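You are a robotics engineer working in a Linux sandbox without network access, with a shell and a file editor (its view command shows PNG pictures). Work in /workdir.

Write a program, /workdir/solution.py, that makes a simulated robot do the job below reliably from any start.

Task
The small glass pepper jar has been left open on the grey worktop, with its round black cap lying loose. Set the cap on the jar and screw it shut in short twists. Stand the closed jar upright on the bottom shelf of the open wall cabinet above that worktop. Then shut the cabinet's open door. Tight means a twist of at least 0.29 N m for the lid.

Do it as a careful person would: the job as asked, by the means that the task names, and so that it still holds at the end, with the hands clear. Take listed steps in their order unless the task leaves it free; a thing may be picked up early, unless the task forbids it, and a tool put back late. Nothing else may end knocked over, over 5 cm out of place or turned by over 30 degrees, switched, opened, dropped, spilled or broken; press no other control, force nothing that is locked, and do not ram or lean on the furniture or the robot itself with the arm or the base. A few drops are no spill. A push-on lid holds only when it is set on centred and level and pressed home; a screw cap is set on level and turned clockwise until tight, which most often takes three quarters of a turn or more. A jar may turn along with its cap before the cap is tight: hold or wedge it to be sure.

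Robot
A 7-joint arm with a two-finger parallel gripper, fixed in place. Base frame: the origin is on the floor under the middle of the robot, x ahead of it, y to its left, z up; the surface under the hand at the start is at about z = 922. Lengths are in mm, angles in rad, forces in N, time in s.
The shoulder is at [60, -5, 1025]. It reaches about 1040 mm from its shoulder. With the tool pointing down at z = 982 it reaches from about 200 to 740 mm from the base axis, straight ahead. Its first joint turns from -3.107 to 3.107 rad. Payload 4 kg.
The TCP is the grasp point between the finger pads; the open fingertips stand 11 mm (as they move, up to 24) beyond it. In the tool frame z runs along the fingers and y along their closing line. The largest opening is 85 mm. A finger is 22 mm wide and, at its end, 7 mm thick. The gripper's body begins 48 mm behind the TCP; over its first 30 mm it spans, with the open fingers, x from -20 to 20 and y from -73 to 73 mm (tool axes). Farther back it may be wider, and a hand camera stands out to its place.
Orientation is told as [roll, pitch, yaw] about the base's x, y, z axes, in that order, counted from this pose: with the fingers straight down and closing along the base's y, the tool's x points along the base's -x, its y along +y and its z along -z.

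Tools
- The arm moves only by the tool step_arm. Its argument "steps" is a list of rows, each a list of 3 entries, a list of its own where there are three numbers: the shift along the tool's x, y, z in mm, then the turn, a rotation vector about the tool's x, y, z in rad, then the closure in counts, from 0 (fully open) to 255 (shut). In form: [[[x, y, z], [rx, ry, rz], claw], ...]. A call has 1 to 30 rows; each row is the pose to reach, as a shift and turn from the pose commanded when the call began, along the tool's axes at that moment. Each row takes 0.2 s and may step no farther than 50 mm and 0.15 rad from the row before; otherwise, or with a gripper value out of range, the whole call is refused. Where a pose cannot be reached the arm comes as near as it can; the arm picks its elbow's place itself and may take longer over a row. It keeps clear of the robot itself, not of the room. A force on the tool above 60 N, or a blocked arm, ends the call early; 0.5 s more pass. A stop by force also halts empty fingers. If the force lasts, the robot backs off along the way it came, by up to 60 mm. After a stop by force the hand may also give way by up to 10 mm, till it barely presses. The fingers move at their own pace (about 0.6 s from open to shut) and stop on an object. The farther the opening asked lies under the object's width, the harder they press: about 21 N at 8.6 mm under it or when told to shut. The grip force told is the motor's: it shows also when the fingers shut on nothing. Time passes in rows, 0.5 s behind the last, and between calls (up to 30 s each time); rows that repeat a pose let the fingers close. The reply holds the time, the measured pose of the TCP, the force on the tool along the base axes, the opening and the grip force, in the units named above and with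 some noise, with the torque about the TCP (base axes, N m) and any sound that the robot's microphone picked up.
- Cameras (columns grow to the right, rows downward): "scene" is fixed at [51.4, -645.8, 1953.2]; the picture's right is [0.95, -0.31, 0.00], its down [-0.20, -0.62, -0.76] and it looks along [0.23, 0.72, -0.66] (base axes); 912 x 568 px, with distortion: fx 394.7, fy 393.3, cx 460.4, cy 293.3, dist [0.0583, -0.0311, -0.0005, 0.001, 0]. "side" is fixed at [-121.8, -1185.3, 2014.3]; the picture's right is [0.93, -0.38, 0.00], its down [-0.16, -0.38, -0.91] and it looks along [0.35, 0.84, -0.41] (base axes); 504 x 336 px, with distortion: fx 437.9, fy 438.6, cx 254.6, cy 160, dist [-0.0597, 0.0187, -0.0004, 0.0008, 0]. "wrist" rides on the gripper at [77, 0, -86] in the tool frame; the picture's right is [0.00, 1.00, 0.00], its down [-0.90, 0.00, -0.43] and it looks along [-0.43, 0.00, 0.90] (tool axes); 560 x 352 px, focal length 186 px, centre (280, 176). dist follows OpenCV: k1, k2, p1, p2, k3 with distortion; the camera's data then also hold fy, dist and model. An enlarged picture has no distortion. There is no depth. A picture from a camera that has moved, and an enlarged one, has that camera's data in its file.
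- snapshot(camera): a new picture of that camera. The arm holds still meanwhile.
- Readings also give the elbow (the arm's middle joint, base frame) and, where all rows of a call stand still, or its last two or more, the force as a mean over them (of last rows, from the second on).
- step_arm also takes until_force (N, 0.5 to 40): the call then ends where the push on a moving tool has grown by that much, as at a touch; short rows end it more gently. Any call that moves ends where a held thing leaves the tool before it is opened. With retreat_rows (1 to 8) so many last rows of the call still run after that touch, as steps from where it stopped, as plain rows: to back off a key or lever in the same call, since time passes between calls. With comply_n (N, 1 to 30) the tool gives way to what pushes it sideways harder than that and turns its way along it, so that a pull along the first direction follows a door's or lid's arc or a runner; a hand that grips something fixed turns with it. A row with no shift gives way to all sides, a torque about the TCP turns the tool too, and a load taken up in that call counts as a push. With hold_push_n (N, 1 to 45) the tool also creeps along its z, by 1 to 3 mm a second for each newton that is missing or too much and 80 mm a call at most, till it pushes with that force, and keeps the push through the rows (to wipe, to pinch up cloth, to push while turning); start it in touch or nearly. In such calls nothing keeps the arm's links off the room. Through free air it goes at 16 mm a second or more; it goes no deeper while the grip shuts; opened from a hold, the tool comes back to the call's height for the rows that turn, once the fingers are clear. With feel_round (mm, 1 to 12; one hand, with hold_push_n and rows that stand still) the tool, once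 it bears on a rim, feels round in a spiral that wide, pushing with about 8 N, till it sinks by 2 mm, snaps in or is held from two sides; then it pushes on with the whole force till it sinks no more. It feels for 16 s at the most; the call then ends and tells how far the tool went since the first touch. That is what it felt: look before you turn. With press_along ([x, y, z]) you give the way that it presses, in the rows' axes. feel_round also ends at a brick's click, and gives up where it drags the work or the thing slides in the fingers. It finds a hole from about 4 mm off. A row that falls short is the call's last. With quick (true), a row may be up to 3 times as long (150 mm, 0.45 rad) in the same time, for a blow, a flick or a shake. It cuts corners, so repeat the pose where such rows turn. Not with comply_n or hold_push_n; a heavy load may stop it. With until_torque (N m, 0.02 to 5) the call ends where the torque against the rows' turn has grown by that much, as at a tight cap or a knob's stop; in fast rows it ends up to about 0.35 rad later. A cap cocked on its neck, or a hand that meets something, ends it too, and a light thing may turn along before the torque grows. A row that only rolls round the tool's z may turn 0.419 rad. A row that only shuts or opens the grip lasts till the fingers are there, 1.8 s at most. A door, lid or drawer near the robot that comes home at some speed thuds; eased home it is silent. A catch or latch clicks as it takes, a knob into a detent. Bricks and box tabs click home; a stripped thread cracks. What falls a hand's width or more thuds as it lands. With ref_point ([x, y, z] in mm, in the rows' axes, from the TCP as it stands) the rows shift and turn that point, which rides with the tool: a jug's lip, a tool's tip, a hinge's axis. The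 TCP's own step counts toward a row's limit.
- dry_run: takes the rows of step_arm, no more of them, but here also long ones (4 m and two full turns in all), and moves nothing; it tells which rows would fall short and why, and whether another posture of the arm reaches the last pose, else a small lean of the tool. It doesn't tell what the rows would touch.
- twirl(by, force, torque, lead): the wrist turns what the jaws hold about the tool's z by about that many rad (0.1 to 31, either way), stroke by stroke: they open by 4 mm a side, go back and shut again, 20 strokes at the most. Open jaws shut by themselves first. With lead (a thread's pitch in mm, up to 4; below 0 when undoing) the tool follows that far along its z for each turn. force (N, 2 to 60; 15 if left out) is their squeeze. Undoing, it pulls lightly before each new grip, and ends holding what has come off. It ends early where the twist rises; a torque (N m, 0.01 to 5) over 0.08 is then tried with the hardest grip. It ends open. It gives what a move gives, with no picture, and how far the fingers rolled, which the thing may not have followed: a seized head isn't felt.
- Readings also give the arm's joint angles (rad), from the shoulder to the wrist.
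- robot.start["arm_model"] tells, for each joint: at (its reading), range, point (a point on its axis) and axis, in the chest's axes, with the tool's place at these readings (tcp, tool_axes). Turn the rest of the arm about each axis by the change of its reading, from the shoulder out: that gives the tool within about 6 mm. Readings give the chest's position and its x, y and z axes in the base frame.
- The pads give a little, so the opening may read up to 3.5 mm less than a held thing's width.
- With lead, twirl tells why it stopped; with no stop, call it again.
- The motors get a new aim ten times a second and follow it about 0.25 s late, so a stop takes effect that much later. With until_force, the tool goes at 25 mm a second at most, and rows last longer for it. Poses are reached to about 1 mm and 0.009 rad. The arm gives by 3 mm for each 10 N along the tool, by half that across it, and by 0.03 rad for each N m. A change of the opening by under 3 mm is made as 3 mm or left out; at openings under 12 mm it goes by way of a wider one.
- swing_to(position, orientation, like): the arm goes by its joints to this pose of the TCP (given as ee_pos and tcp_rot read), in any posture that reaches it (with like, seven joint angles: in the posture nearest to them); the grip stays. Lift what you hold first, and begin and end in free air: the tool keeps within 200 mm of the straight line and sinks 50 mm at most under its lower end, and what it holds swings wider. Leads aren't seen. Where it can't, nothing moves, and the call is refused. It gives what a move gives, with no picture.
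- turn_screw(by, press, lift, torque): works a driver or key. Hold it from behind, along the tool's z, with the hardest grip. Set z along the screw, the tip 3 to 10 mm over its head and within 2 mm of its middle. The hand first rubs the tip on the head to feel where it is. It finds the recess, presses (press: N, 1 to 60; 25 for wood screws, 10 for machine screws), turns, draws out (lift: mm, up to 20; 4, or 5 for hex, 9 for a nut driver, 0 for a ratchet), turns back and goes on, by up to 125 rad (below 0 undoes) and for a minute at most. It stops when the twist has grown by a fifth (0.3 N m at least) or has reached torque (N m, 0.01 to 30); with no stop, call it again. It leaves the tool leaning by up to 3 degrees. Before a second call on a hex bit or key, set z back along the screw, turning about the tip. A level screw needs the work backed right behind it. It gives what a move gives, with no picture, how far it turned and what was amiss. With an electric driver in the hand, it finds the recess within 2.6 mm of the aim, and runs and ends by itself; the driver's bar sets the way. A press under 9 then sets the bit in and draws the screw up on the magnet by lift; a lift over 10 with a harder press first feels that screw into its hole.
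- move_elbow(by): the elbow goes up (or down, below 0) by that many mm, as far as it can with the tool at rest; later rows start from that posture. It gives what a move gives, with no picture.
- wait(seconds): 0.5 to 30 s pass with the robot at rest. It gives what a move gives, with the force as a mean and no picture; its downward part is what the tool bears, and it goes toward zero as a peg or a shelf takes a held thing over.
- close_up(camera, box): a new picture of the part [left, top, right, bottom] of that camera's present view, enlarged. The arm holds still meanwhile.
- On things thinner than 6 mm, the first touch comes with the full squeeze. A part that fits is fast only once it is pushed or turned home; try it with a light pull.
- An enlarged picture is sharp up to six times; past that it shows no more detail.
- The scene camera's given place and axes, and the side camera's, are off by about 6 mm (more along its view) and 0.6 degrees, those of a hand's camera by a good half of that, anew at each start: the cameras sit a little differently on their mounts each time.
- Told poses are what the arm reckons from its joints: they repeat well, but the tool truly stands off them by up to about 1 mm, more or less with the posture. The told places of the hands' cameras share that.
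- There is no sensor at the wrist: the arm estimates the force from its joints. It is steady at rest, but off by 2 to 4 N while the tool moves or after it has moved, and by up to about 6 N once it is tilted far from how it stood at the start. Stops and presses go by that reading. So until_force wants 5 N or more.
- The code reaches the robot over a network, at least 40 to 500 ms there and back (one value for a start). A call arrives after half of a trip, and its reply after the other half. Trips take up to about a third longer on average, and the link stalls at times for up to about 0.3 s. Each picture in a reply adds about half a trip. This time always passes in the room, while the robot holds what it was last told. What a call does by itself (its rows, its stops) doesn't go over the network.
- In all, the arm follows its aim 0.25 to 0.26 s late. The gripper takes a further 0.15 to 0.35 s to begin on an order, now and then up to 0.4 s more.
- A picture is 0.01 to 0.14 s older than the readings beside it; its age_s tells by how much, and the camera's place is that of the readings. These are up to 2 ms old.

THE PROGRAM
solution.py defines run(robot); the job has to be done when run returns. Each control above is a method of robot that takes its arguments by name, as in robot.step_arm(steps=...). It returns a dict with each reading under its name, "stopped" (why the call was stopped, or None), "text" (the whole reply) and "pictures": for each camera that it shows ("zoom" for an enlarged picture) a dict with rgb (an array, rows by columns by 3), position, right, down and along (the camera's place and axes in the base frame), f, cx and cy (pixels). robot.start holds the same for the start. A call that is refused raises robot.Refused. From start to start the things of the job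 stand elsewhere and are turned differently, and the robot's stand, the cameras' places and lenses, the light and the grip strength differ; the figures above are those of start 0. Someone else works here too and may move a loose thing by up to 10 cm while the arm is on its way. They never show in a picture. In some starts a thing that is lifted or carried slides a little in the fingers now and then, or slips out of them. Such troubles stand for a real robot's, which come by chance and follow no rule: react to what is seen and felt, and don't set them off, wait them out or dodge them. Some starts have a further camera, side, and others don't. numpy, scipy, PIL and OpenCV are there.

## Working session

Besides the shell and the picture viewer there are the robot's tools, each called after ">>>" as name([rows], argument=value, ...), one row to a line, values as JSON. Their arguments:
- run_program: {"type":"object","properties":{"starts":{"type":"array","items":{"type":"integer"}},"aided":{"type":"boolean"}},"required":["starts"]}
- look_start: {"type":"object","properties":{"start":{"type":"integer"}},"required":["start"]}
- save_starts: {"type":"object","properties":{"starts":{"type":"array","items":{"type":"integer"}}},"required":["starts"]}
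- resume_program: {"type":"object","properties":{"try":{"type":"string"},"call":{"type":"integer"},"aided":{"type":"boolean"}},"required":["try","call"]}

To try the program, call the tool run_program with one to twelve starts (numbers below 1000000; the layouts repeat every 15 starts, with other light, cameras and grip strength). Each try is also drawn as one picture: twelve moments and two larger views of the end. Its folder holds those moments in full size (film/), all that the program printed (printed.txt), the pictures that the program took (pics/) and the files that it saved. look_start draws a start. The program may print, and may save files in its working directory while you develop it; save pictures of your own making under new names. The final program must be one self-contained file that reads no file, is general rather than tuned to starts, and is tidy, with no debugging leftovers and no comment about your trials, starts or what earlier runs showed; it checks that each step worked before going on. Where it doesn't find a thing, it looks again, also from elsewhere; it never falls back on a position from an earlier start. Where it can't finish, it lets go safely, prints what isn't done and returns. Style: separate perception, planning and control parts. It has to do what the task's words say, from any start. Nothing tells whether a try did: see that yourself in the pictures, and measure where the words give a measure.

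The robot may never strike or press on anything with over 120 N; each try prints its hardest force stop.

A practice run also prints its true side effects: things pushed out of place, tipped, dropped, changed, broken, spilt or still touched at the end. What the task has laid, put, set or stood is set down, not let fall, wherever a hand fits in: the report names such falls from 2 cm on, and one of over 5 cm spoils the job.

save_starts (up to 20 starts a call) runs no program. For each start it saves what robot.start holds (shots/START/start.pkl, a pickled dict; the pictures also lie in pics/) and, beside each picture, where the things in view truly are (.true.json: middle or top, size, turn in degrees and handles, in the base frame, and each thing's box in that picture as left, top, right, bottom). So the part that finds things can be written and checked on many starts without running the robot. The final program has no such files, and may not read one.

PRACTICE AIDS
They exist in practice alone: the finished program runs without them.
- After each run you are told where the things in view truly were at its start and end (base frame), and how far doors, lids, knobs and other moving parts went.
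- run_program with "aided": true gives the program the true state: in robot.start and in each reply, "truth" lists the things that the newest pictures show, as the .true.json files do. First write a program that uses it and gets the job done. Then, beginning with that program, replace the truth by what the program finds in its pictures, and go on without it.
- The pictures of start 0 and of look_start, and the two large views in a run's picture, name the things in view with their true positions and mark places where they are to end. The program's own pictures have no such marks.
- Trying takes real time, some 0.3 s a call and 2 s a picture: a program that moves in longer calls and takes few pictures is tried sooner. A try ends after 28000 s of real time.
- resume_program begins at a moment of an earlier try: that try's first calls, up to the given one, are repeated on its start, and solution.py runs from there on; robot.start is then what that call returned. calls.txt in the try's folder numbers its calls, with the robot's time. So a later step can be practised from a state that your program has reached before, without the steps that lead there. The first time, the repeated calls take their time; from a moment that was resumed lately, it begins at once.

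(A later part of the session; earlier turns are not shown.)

View /workdir/work/scene0.png

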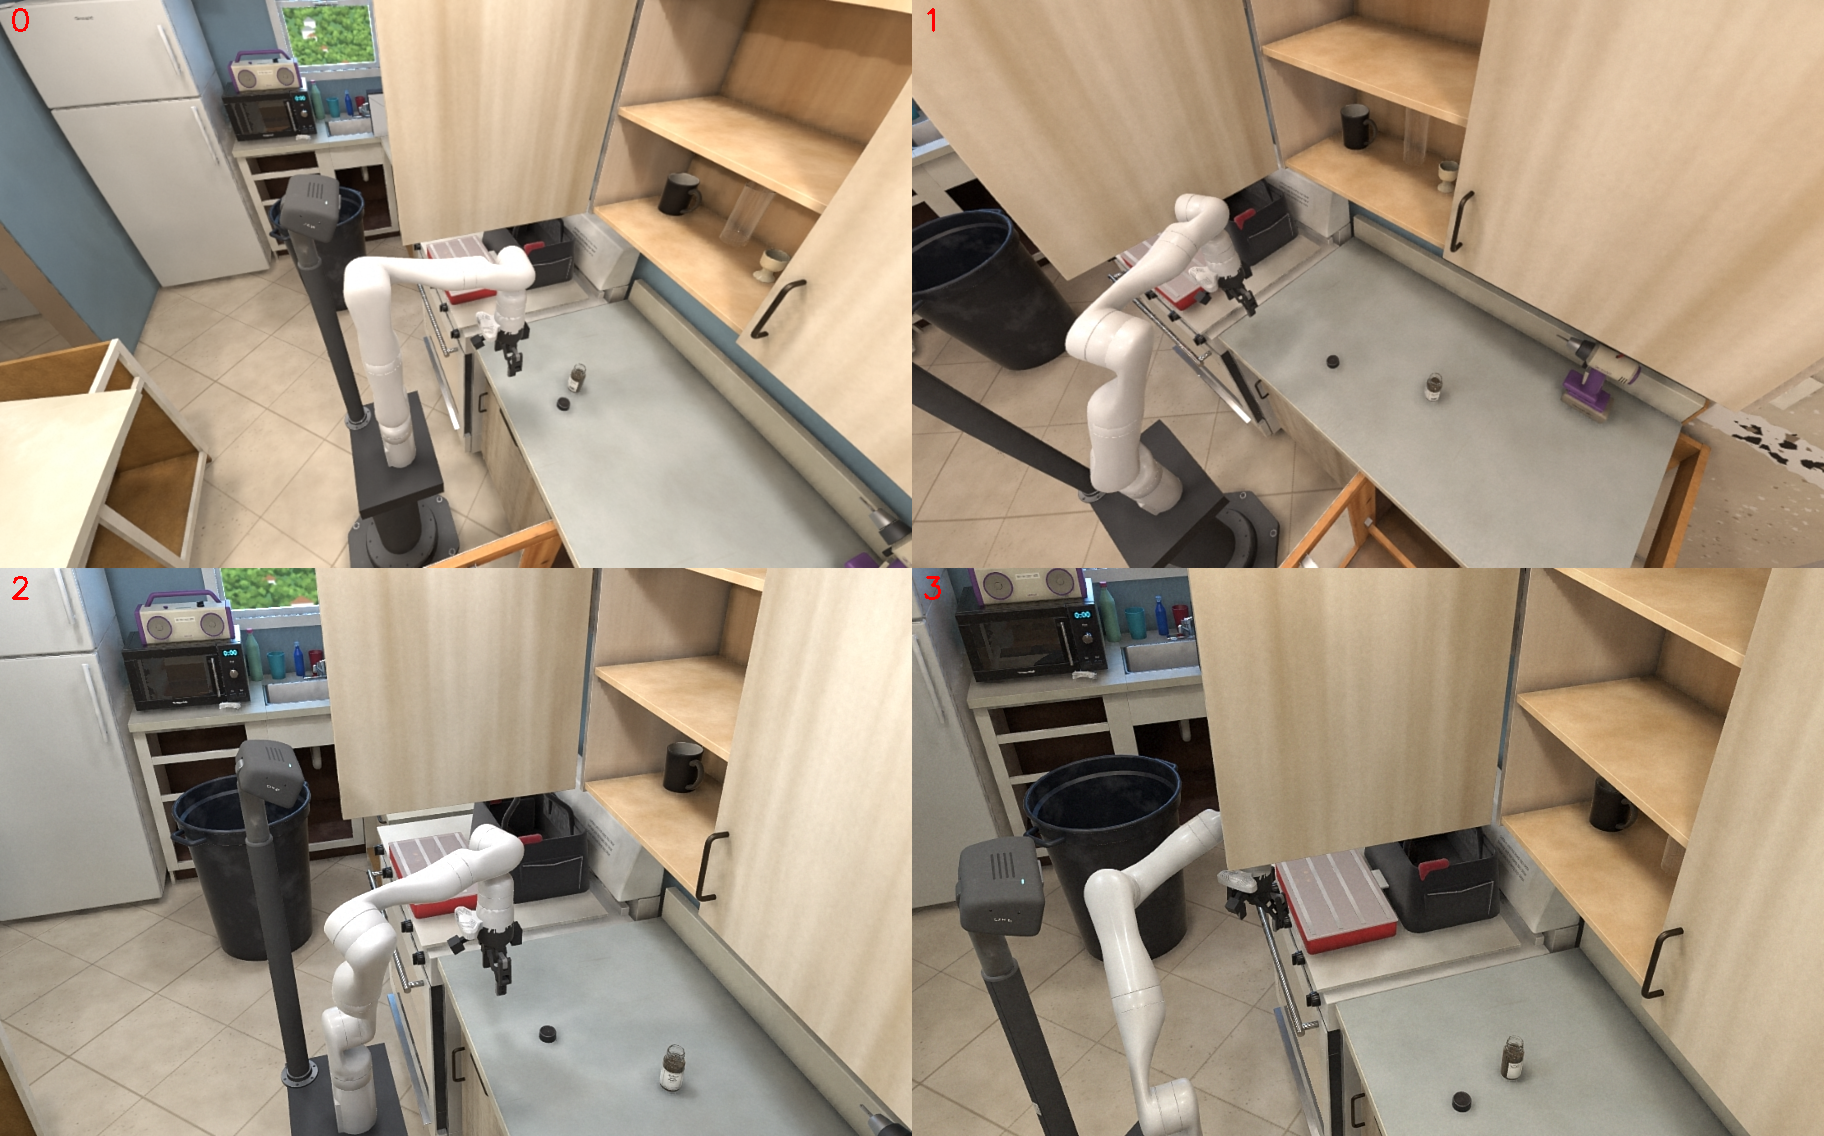

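View /workdir/work/scene1.png

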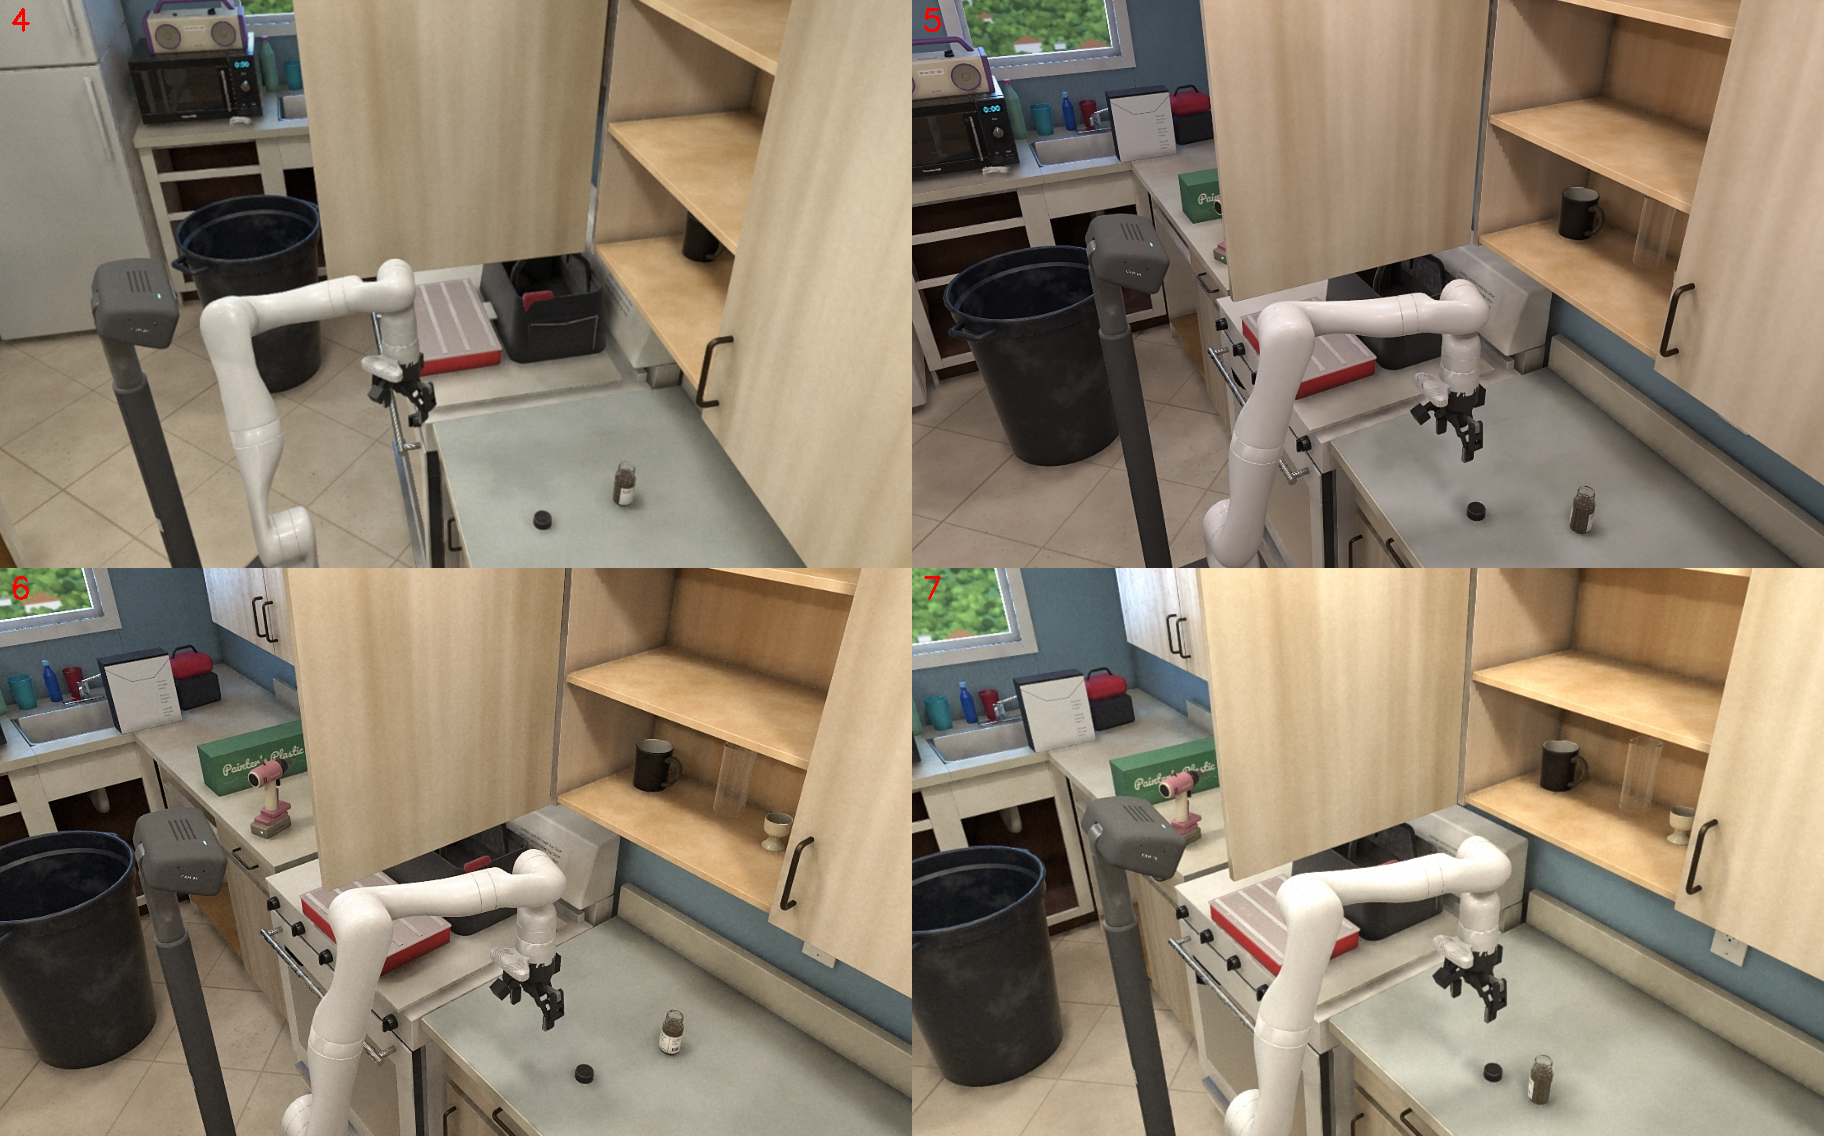

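View /workdir/work/scene2.png

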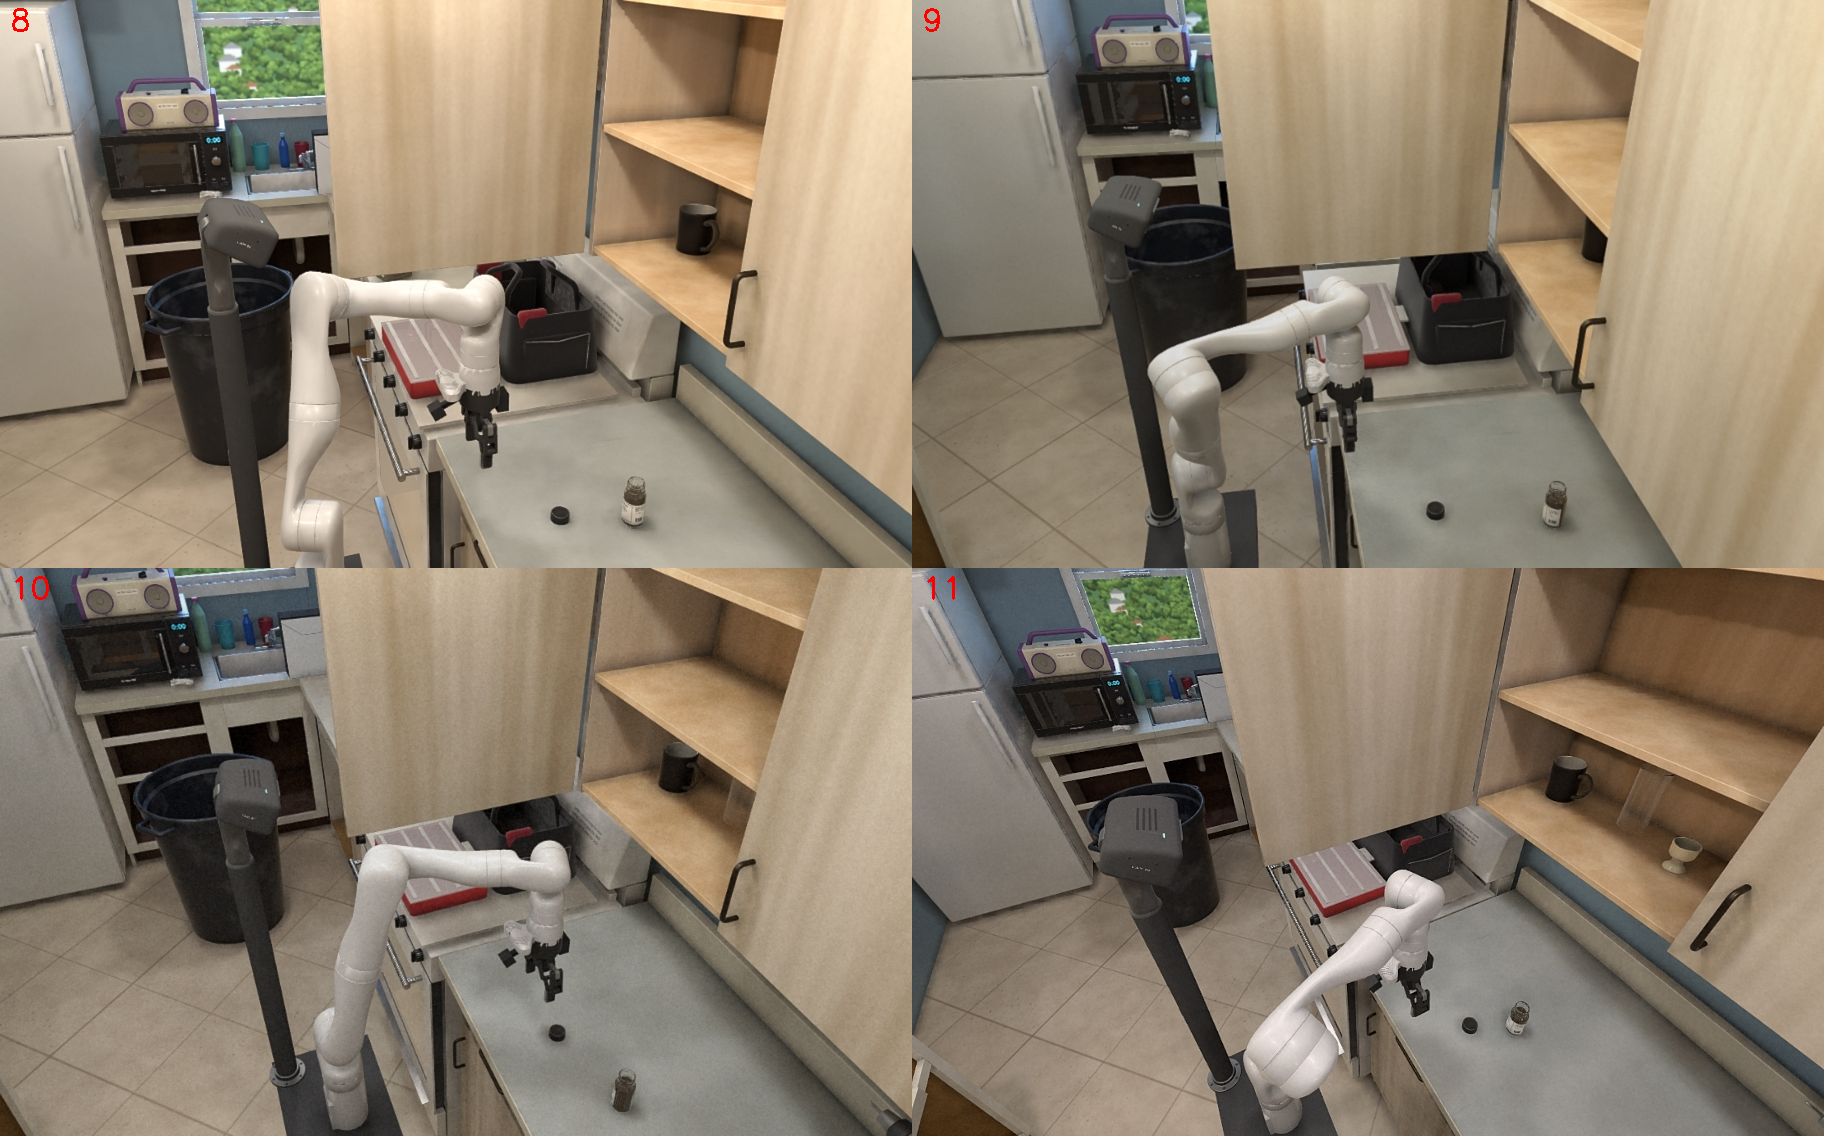

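View /workdir/work/scene3.png

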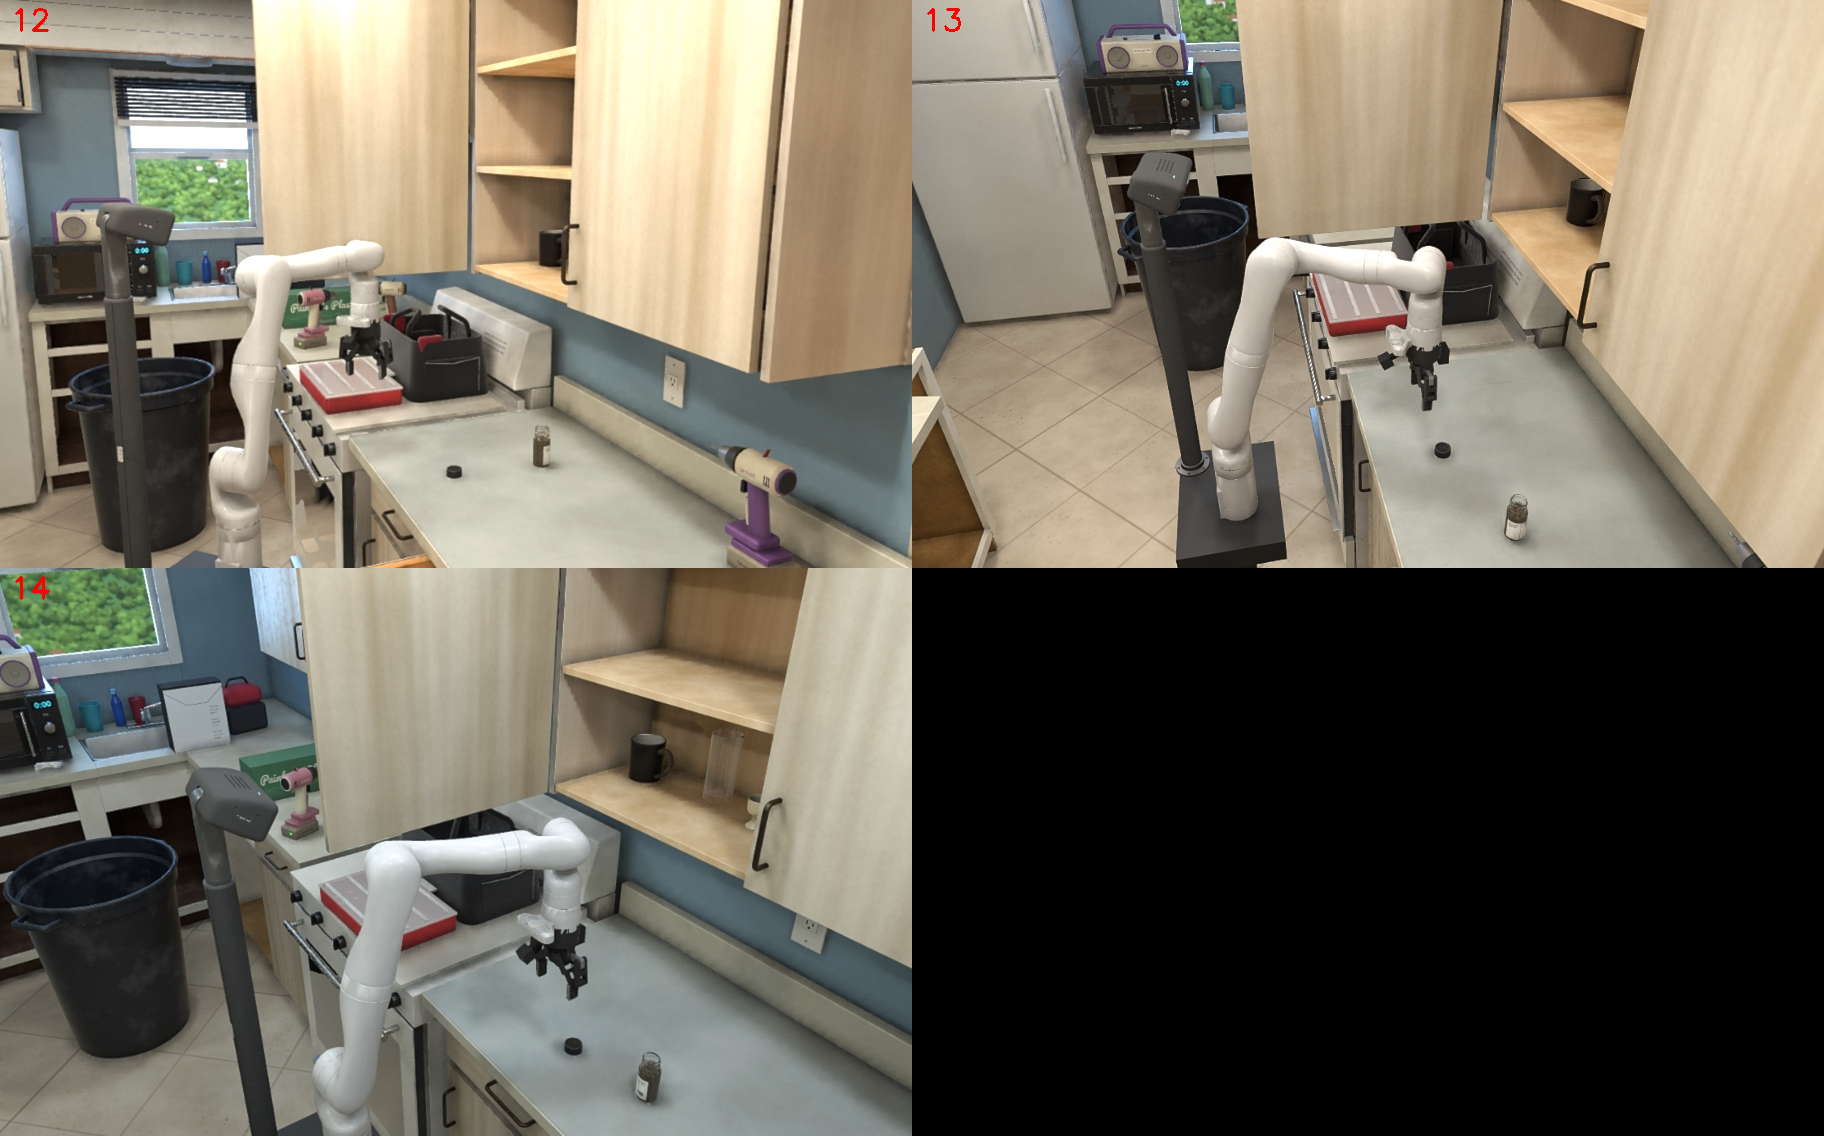

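View /workdir/work/wrist.png

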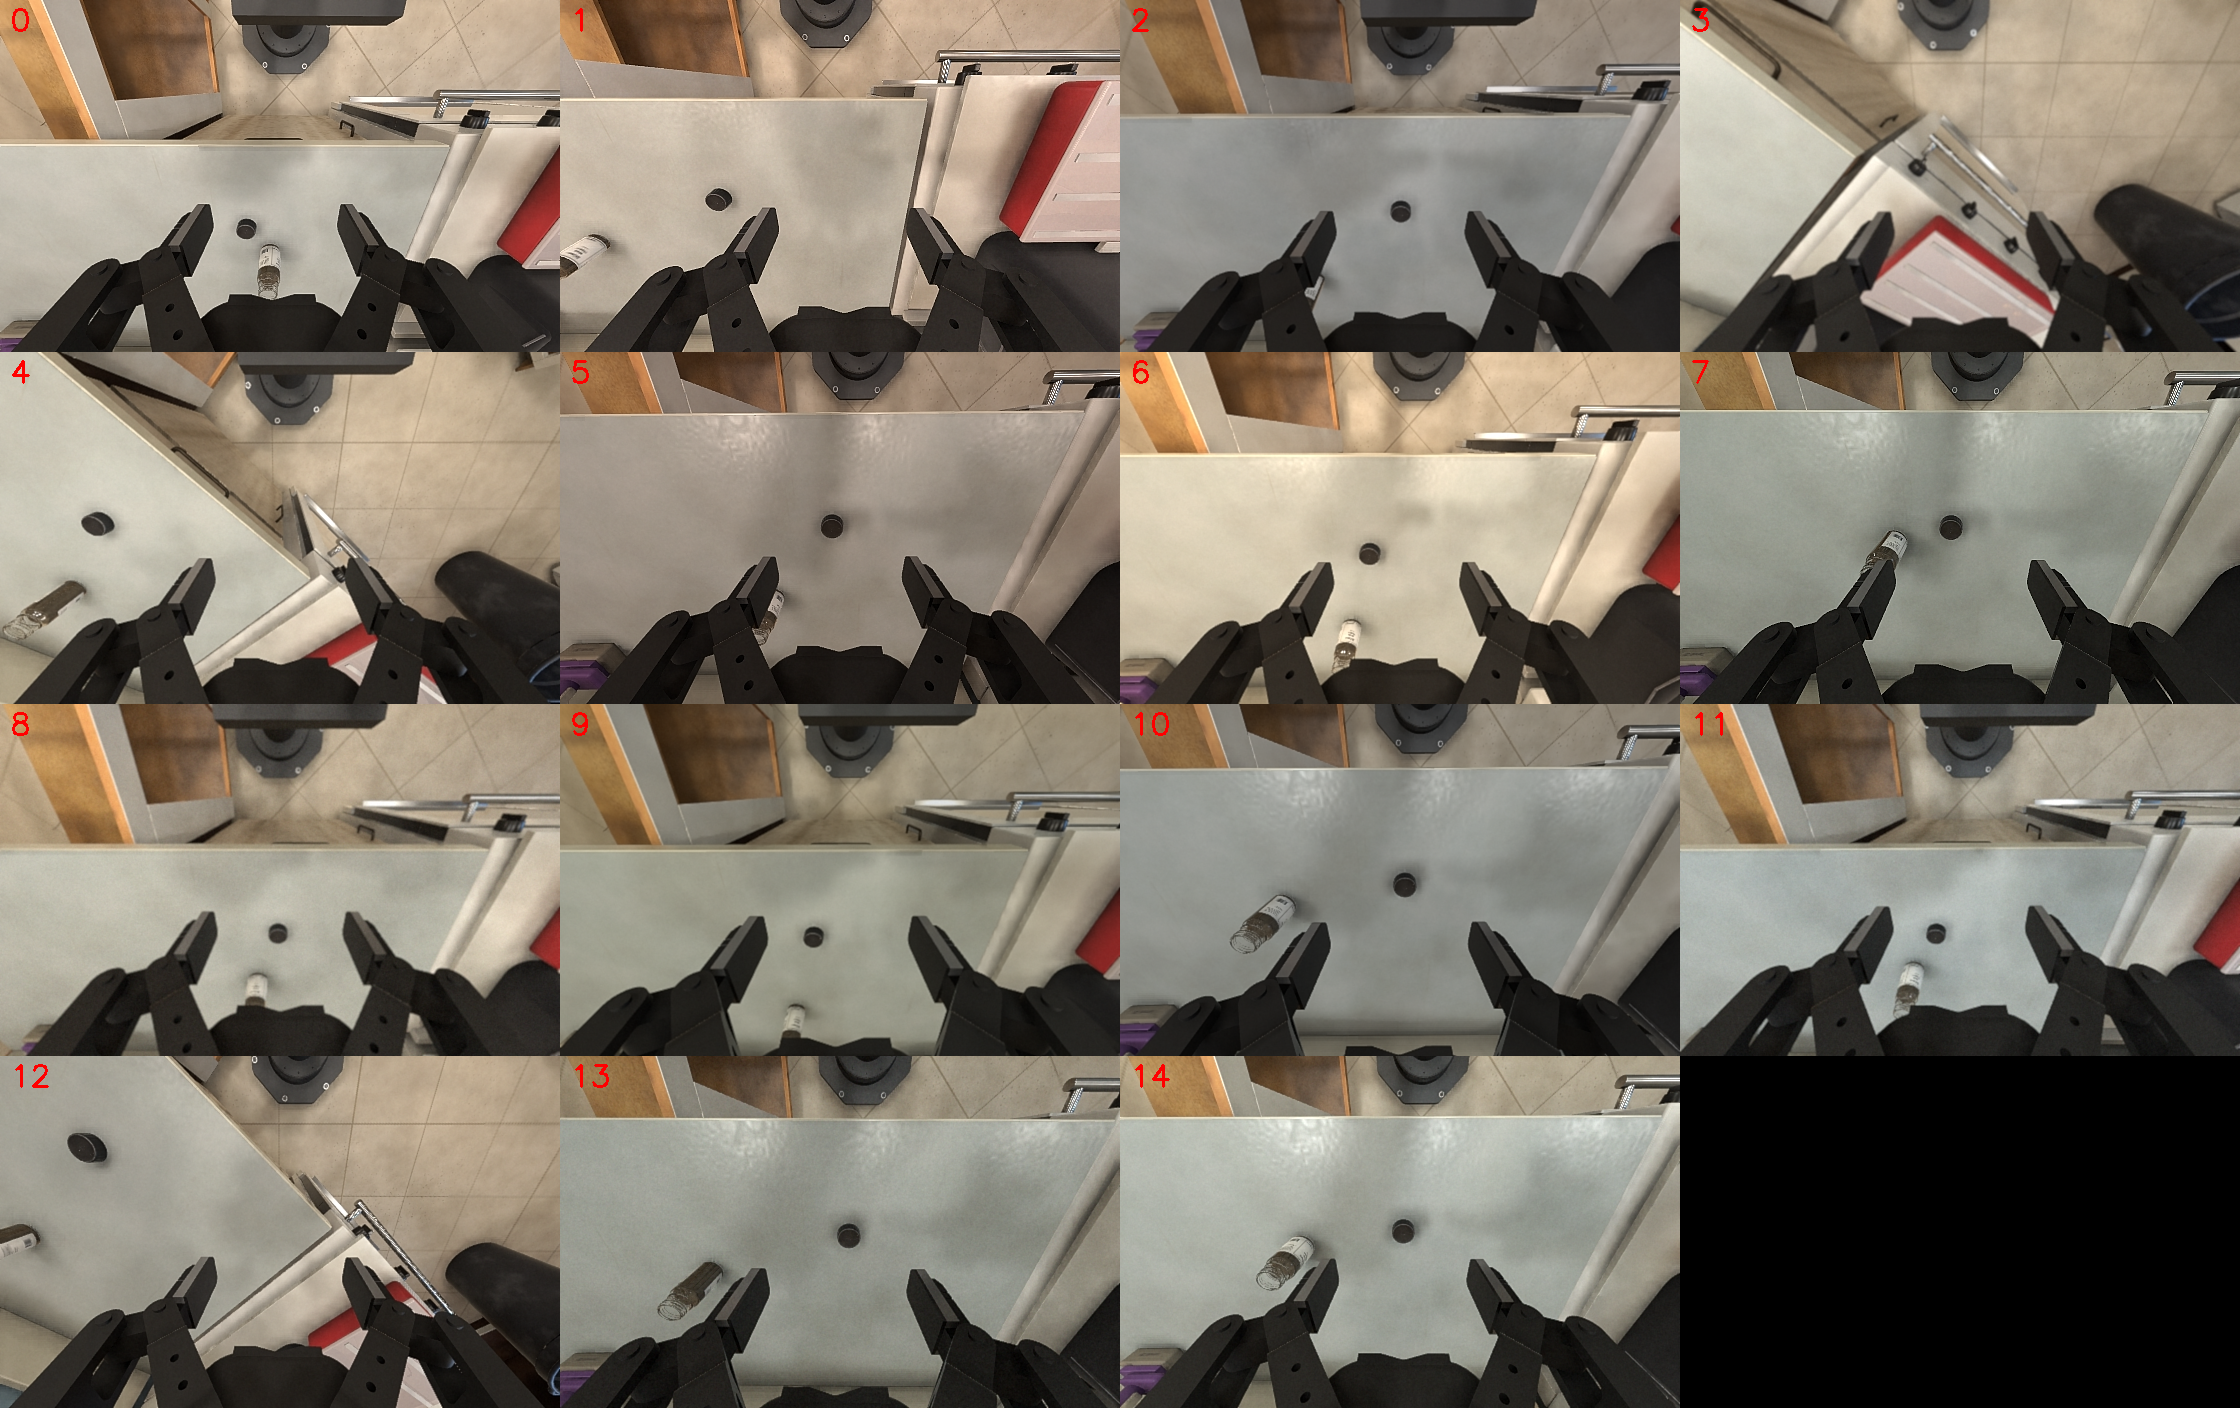

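```bash
mkdir -p /workdir/dev && cd /workdir && cat > dev/base.py <<'EOF'
import numpy as np, cv2, pickle, time
from scipy.spatial.transform import Rotation as Rot
R0=np.diag([-1.,1.,-1.])
def rpy2R(r): return Rot.from_euler('xyz',r).as_matrix()@R0
def R2rpy(R): return Rot.from_matrix(R@R0).as_euler('xyz')
def down(yaw): return rpy2R([0,0,yaw])
class A:
    def __init__(s,robot):
        s.r=robot; s.last=robot.start; s.claw=0; s.n=0
    @property
    def p(s): return np.array(s.last['ee_pos'],float)
    @property
    def R(s): return rpy2R(s.last['tcp_rot'])
    def log(s,tag,full=False):
        l=s.last
        print(tag,'t',l['clock'],'p',l['ee_pos'],'r',l['tcp_rot'],'F',l['ft_force'],'M',l['moment'],'w',l['gripper_width'],'g',l['grip_force'],'q',l.get('joint angles'),'STOP' if l['stopped'] else '',l['stopped'] or '')
        if full: print('   TEXT',l['text'].replace('\n',' | '))
    def step(s,rows,tag='',full=False,**k):
        s.last=s.r.step_arm(steps=rows,**k); s.log(tag,full); return s.last
    def move(s,p,R=None,claw=None,v=40,w=0.12,tag='move',hold=0,full=False,**k):
        if R is None: R=s.R
        if claw is not None: s.claw=claw
        d=s.R.T@(np.array(p)-s.p); rv=Rot.from_matrix(s.R.T@R).as_rotvec()
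        n=max(1,int(np.ceil(max(np.linalg.norm(d)/v,np.linalg.norm(rv)/w))))
        if n+hold>30:
            s.move(s.p+0.5*(np.array(p)-s.p),s.R@Rot.from_rotvec(rv/2).as_matrix(),v=v,w=w,tag=tag,**k)
            if s.last['stopped']: return s.last
            return s.move(p,R,v=v,w=w,tag=tag,hold=hold,**k)
        rows=[[list(map(float,d*i/n)),list(map(float,rv*i/n)),int(s.claw)] for i in range(1,n+1)]
        rows+=[rows[-1]]*hold
        return s.step(rows,tag,full,**k)
    def grip(s,c,tag='grip'):
        s.claw=c
        return s.step([[[0,0,0],[0,0,0],int(c)]]*2,tag)
def thing(rep,name):
    for t in rep.get('truth',[]):
        if t['name']==name: return t
EOF
cat > dev/e1.py <<'EOF'
def run(robot):
    a=A(robot)
    print(robot.start['truth'])
    cap=np.array(thing(robot.start,'lid')['centre']); jar=np.array(thing(robot.start,'spice jar')['centre'])
    a.move([cap[0],cap[1],1080],down(0),full=True)
    print(list(a.last.keys()), list(a.last['pictures']))
    r=robot.snapshot(camera='wrist'); print(r['text'], r.keys()); print(r['truth'])
    r=robot.close_up(camera='wrist',box=[200,130,360,290]); print(r['text'],{k:(v if k!='rgb' else v.shape) for k,v in r['pictures']['zoom'].items()})
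    a.move([cap[0],cap[1],1000],down(1.2),claw=70)
    a.move([cap[0],cap[1],944],down(1.2),v=10,until_force=8)
    robot.snapshot(camera='wrist')
    a.grip(255)
    robot.snapshot(camera='wrist')
    a.move([cap[0],cap[1],1070],down(1.2))
    a.move([jar[0],jar[1],1060],down(1.2))
    robot.snapshot(camera='wrist')
    robot.close_up(camera='wrist',box=[200,150,360,310])
    a.move([jar[0],jar[1],1010],down(1.2),v=3,until_force=6,full=True)
    r=robot.snapshot(camera='wrist');print(r['truth'])
    robot.close_up(camera='wrist',box=[200,150,360,310])
    for i in range(8):
        a.step([[[0,0,0],[0,0,0.15*k],255] for k in range(1,4)],'tw',hold_push_n=10,until_torque=0.3,full=True)
        r=robot.snapshot(camera='wrist');print([t for t in r['truth'] if t['name'] in('lid','spice jar')])
        if a.last['stopped']: break
        if i==3:
            a.grip(70); a.move(a.p,down(1.2)); a.grip(255)
    robot.close_up(camera='wrist',box=[200,150,360,310])
    a.grip(0)
    a.move(a.p+[0,0,60])
EOF
cat dev/base.py dev/e1.py > solution.py
```

```text
(no output)
```

>>> run_program(starts=[0], aided=true)

```text
start 0: the program ran to its end; ended at 39 s after 37 calls; force stops 0; side effects: spice jar tipped; picture: runs/002_start0/film.png
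truly, at the start (base frame, mm): spice jar middle [615.0, -54.0, 972.0], turned -155.0 degrees; near wall cabinet left door middle [448.0, 237.0, 1748.0], turned to 90.0 degrees (shut 0.0, open 100.0); lid middle [550.0, -100.0, 931.0], turned 0.0 degrees; near base cabinet drawer middle [612.0, -48.0, 772.0], slid to 0.0 (shut 0.0, open 360.0)
truly, at the end (base frame, mm): spice jar middle [682.0, -47.0, 944.0], turned 99.0 degrees; near wall cabinet left door middle [448.0, 237.0, 1748.0], turned to 90.0 degrees (shut 0.0, open 100.0); lid middle [728.0, -40.0, 944.0], turned -81.0 degrees; near base cabinet drawer middle [612.0, -48.0, 772.0], slid to 0.0 (shut 0.0, open 360.0)
truly, parts that move: near wall cabinet left door turns from 0 (shut) to 100 (open) degrees: 90 at the start, 90 to 90 on the way, 90 at the end; near base cabinet drawer slides from 0 (shut) to 360 (open) mm: 0 at the start, 0 to 0 on the way, 0 at the end
 [-0.3, 0.1, 1024.8] | chest axes: [[1.0, 0.0, 0.0], [0.0, 1.0, 0.0], [0.0, 0.0, 1.0]]
[{'name': 'spice jar', 'centre': [682.0, -47.0, 944.0], 'size': [43.0, 43.0, 100.0], 'yaw': 99.0, 'tilt': 90, 'foot_top_z': [919.0, 968.0]}, {'name': 'lid', 'centre': [728.0, -40.0, 944.0], 'size': [39.0, 39.0, 18.0], 'yaw': -81.0, 'tilt': 90, 'foot_top_z': [917.0, 970.0]}]
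tw t 34.3 p [614.9, -54.2, 1012.3] r [-0.003, 0.0, -0.15] F [-1.1, 0.1, 1.8] M [-0.05, -0.04, 0.13] w 0.0 g 15.8 q [0.447, 0.906, 1.398, 1.117, -0.899, 1.719, -2.628]  
   TEXT clock: 34.3 | ee_pos: [614.9, -54.2, 1012.3] | tcp_rot: [-0.003, 0.0, -0.15] | ft_force: [-1.1, 0.1, 1.8] | moment: [-0.05, -0.04, 0.13] | gripper_width: 0.0 | grip_force: 15.8 | joint angles: [0.447, 0.906, 1.398, 1.117, -0.899, 1.719, -2.628] | elbow: [367.0, 135.0, 1279.8] | joints allow a turn about the tool's z of: [0.524, -6.283] | chest position: [-0.3, 0.1, 1024.8] | chest axes: [[1.0, 0.0, 0.0], [0.0, 1.0, 0.0], [0.0, 0.0, 1.0]]
[{'name': 'spice jar', 'centre': [682.0, -47.0, 944.0], 'size': [43.0, 43.0, 100.0], 'yaw': 99.0, 'tilt': 90, 'foot_top_z': [919.0, 968.0]}, {'name': 'lid', 'centre': [728.0, -40.0, 944.0], 'size': [39.0, 39.0, 18.0], 'yaw': -81.0, 'tilt': 90, 'foot_top_z': [917.0, 970.0]}]
tw t 35.7 p [615.2, -54.3, 1004.2] r [-0.003, -0.002, -0.599] F [1.1, -0.7, 1.7] M [0.15, 0.25, 0.03] w 0.0 g 15.4 q [0.459, 0.942, 1.456, 1.134, -0.948, 1.733, -3.047]  
   TEXT clock: 35.7 | ee_pos: [615.2, -54.3, 1004.2] | tcp_rot: [-0.003, -0.002, -0.599] | ft_force: [1.1, -0.7, 1.7] | moment: [0.15, 0.25, 0.03] | gripper_width: 0.0 | grip_force: 15.4 | joint angles: [0.459, 0.942, 1.456, 1.134, -0.948, 1.733, -3.047] | elbow: [373.0, 142.0, 1267.0] | joints allow a turn about the tool's z of: [0.0, -6.283] | chest position: [-0.3, 0.1, 1024.8] | chest axes: [[1.0, 0.0, 0.0], [0.0, 1.0, 0.0], [0.0, 0.0, 1.0]]
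[{'name': 'spice jar', 'centre': [682.0, -47.0, 944.0], 'size': [43.0, 43.0, 100.0], 'yaw': 99.0, 'tilt': 90, 'foot_top_z': [919.0, 968.0]}, {'name': 'lid', 'centre': [728.0, -40.0, 944.0], 'size': [39.0, 39.0, 18.0], 'yaw': -81.0, 'tilt': 90, 'foot_top_z': [917.0, 970.0]}]
grip t 38.0 p [615.3, -54.5, 1004.6] r [-0.002, -0.002, -0.597] F [0.9, -0.7, 1.6] M [0.15, 0.21, 0.06] w 85.1 g 0.0 q [0.457, 0.941, 1.456, 1.134, -0.948, 1.733, -3.046]  
move t 39.0 p [614.4, -54.2, 1065.5] r [-0.003, -0.004, -0.597] F [-1.9, -1.3, -0.1] M [0.26, -0.19, 0.03] w 85.1 g 0.1 q [0.414, 0.96, 1.653, 0.969, -1.079, 1.957, -3.058]
```

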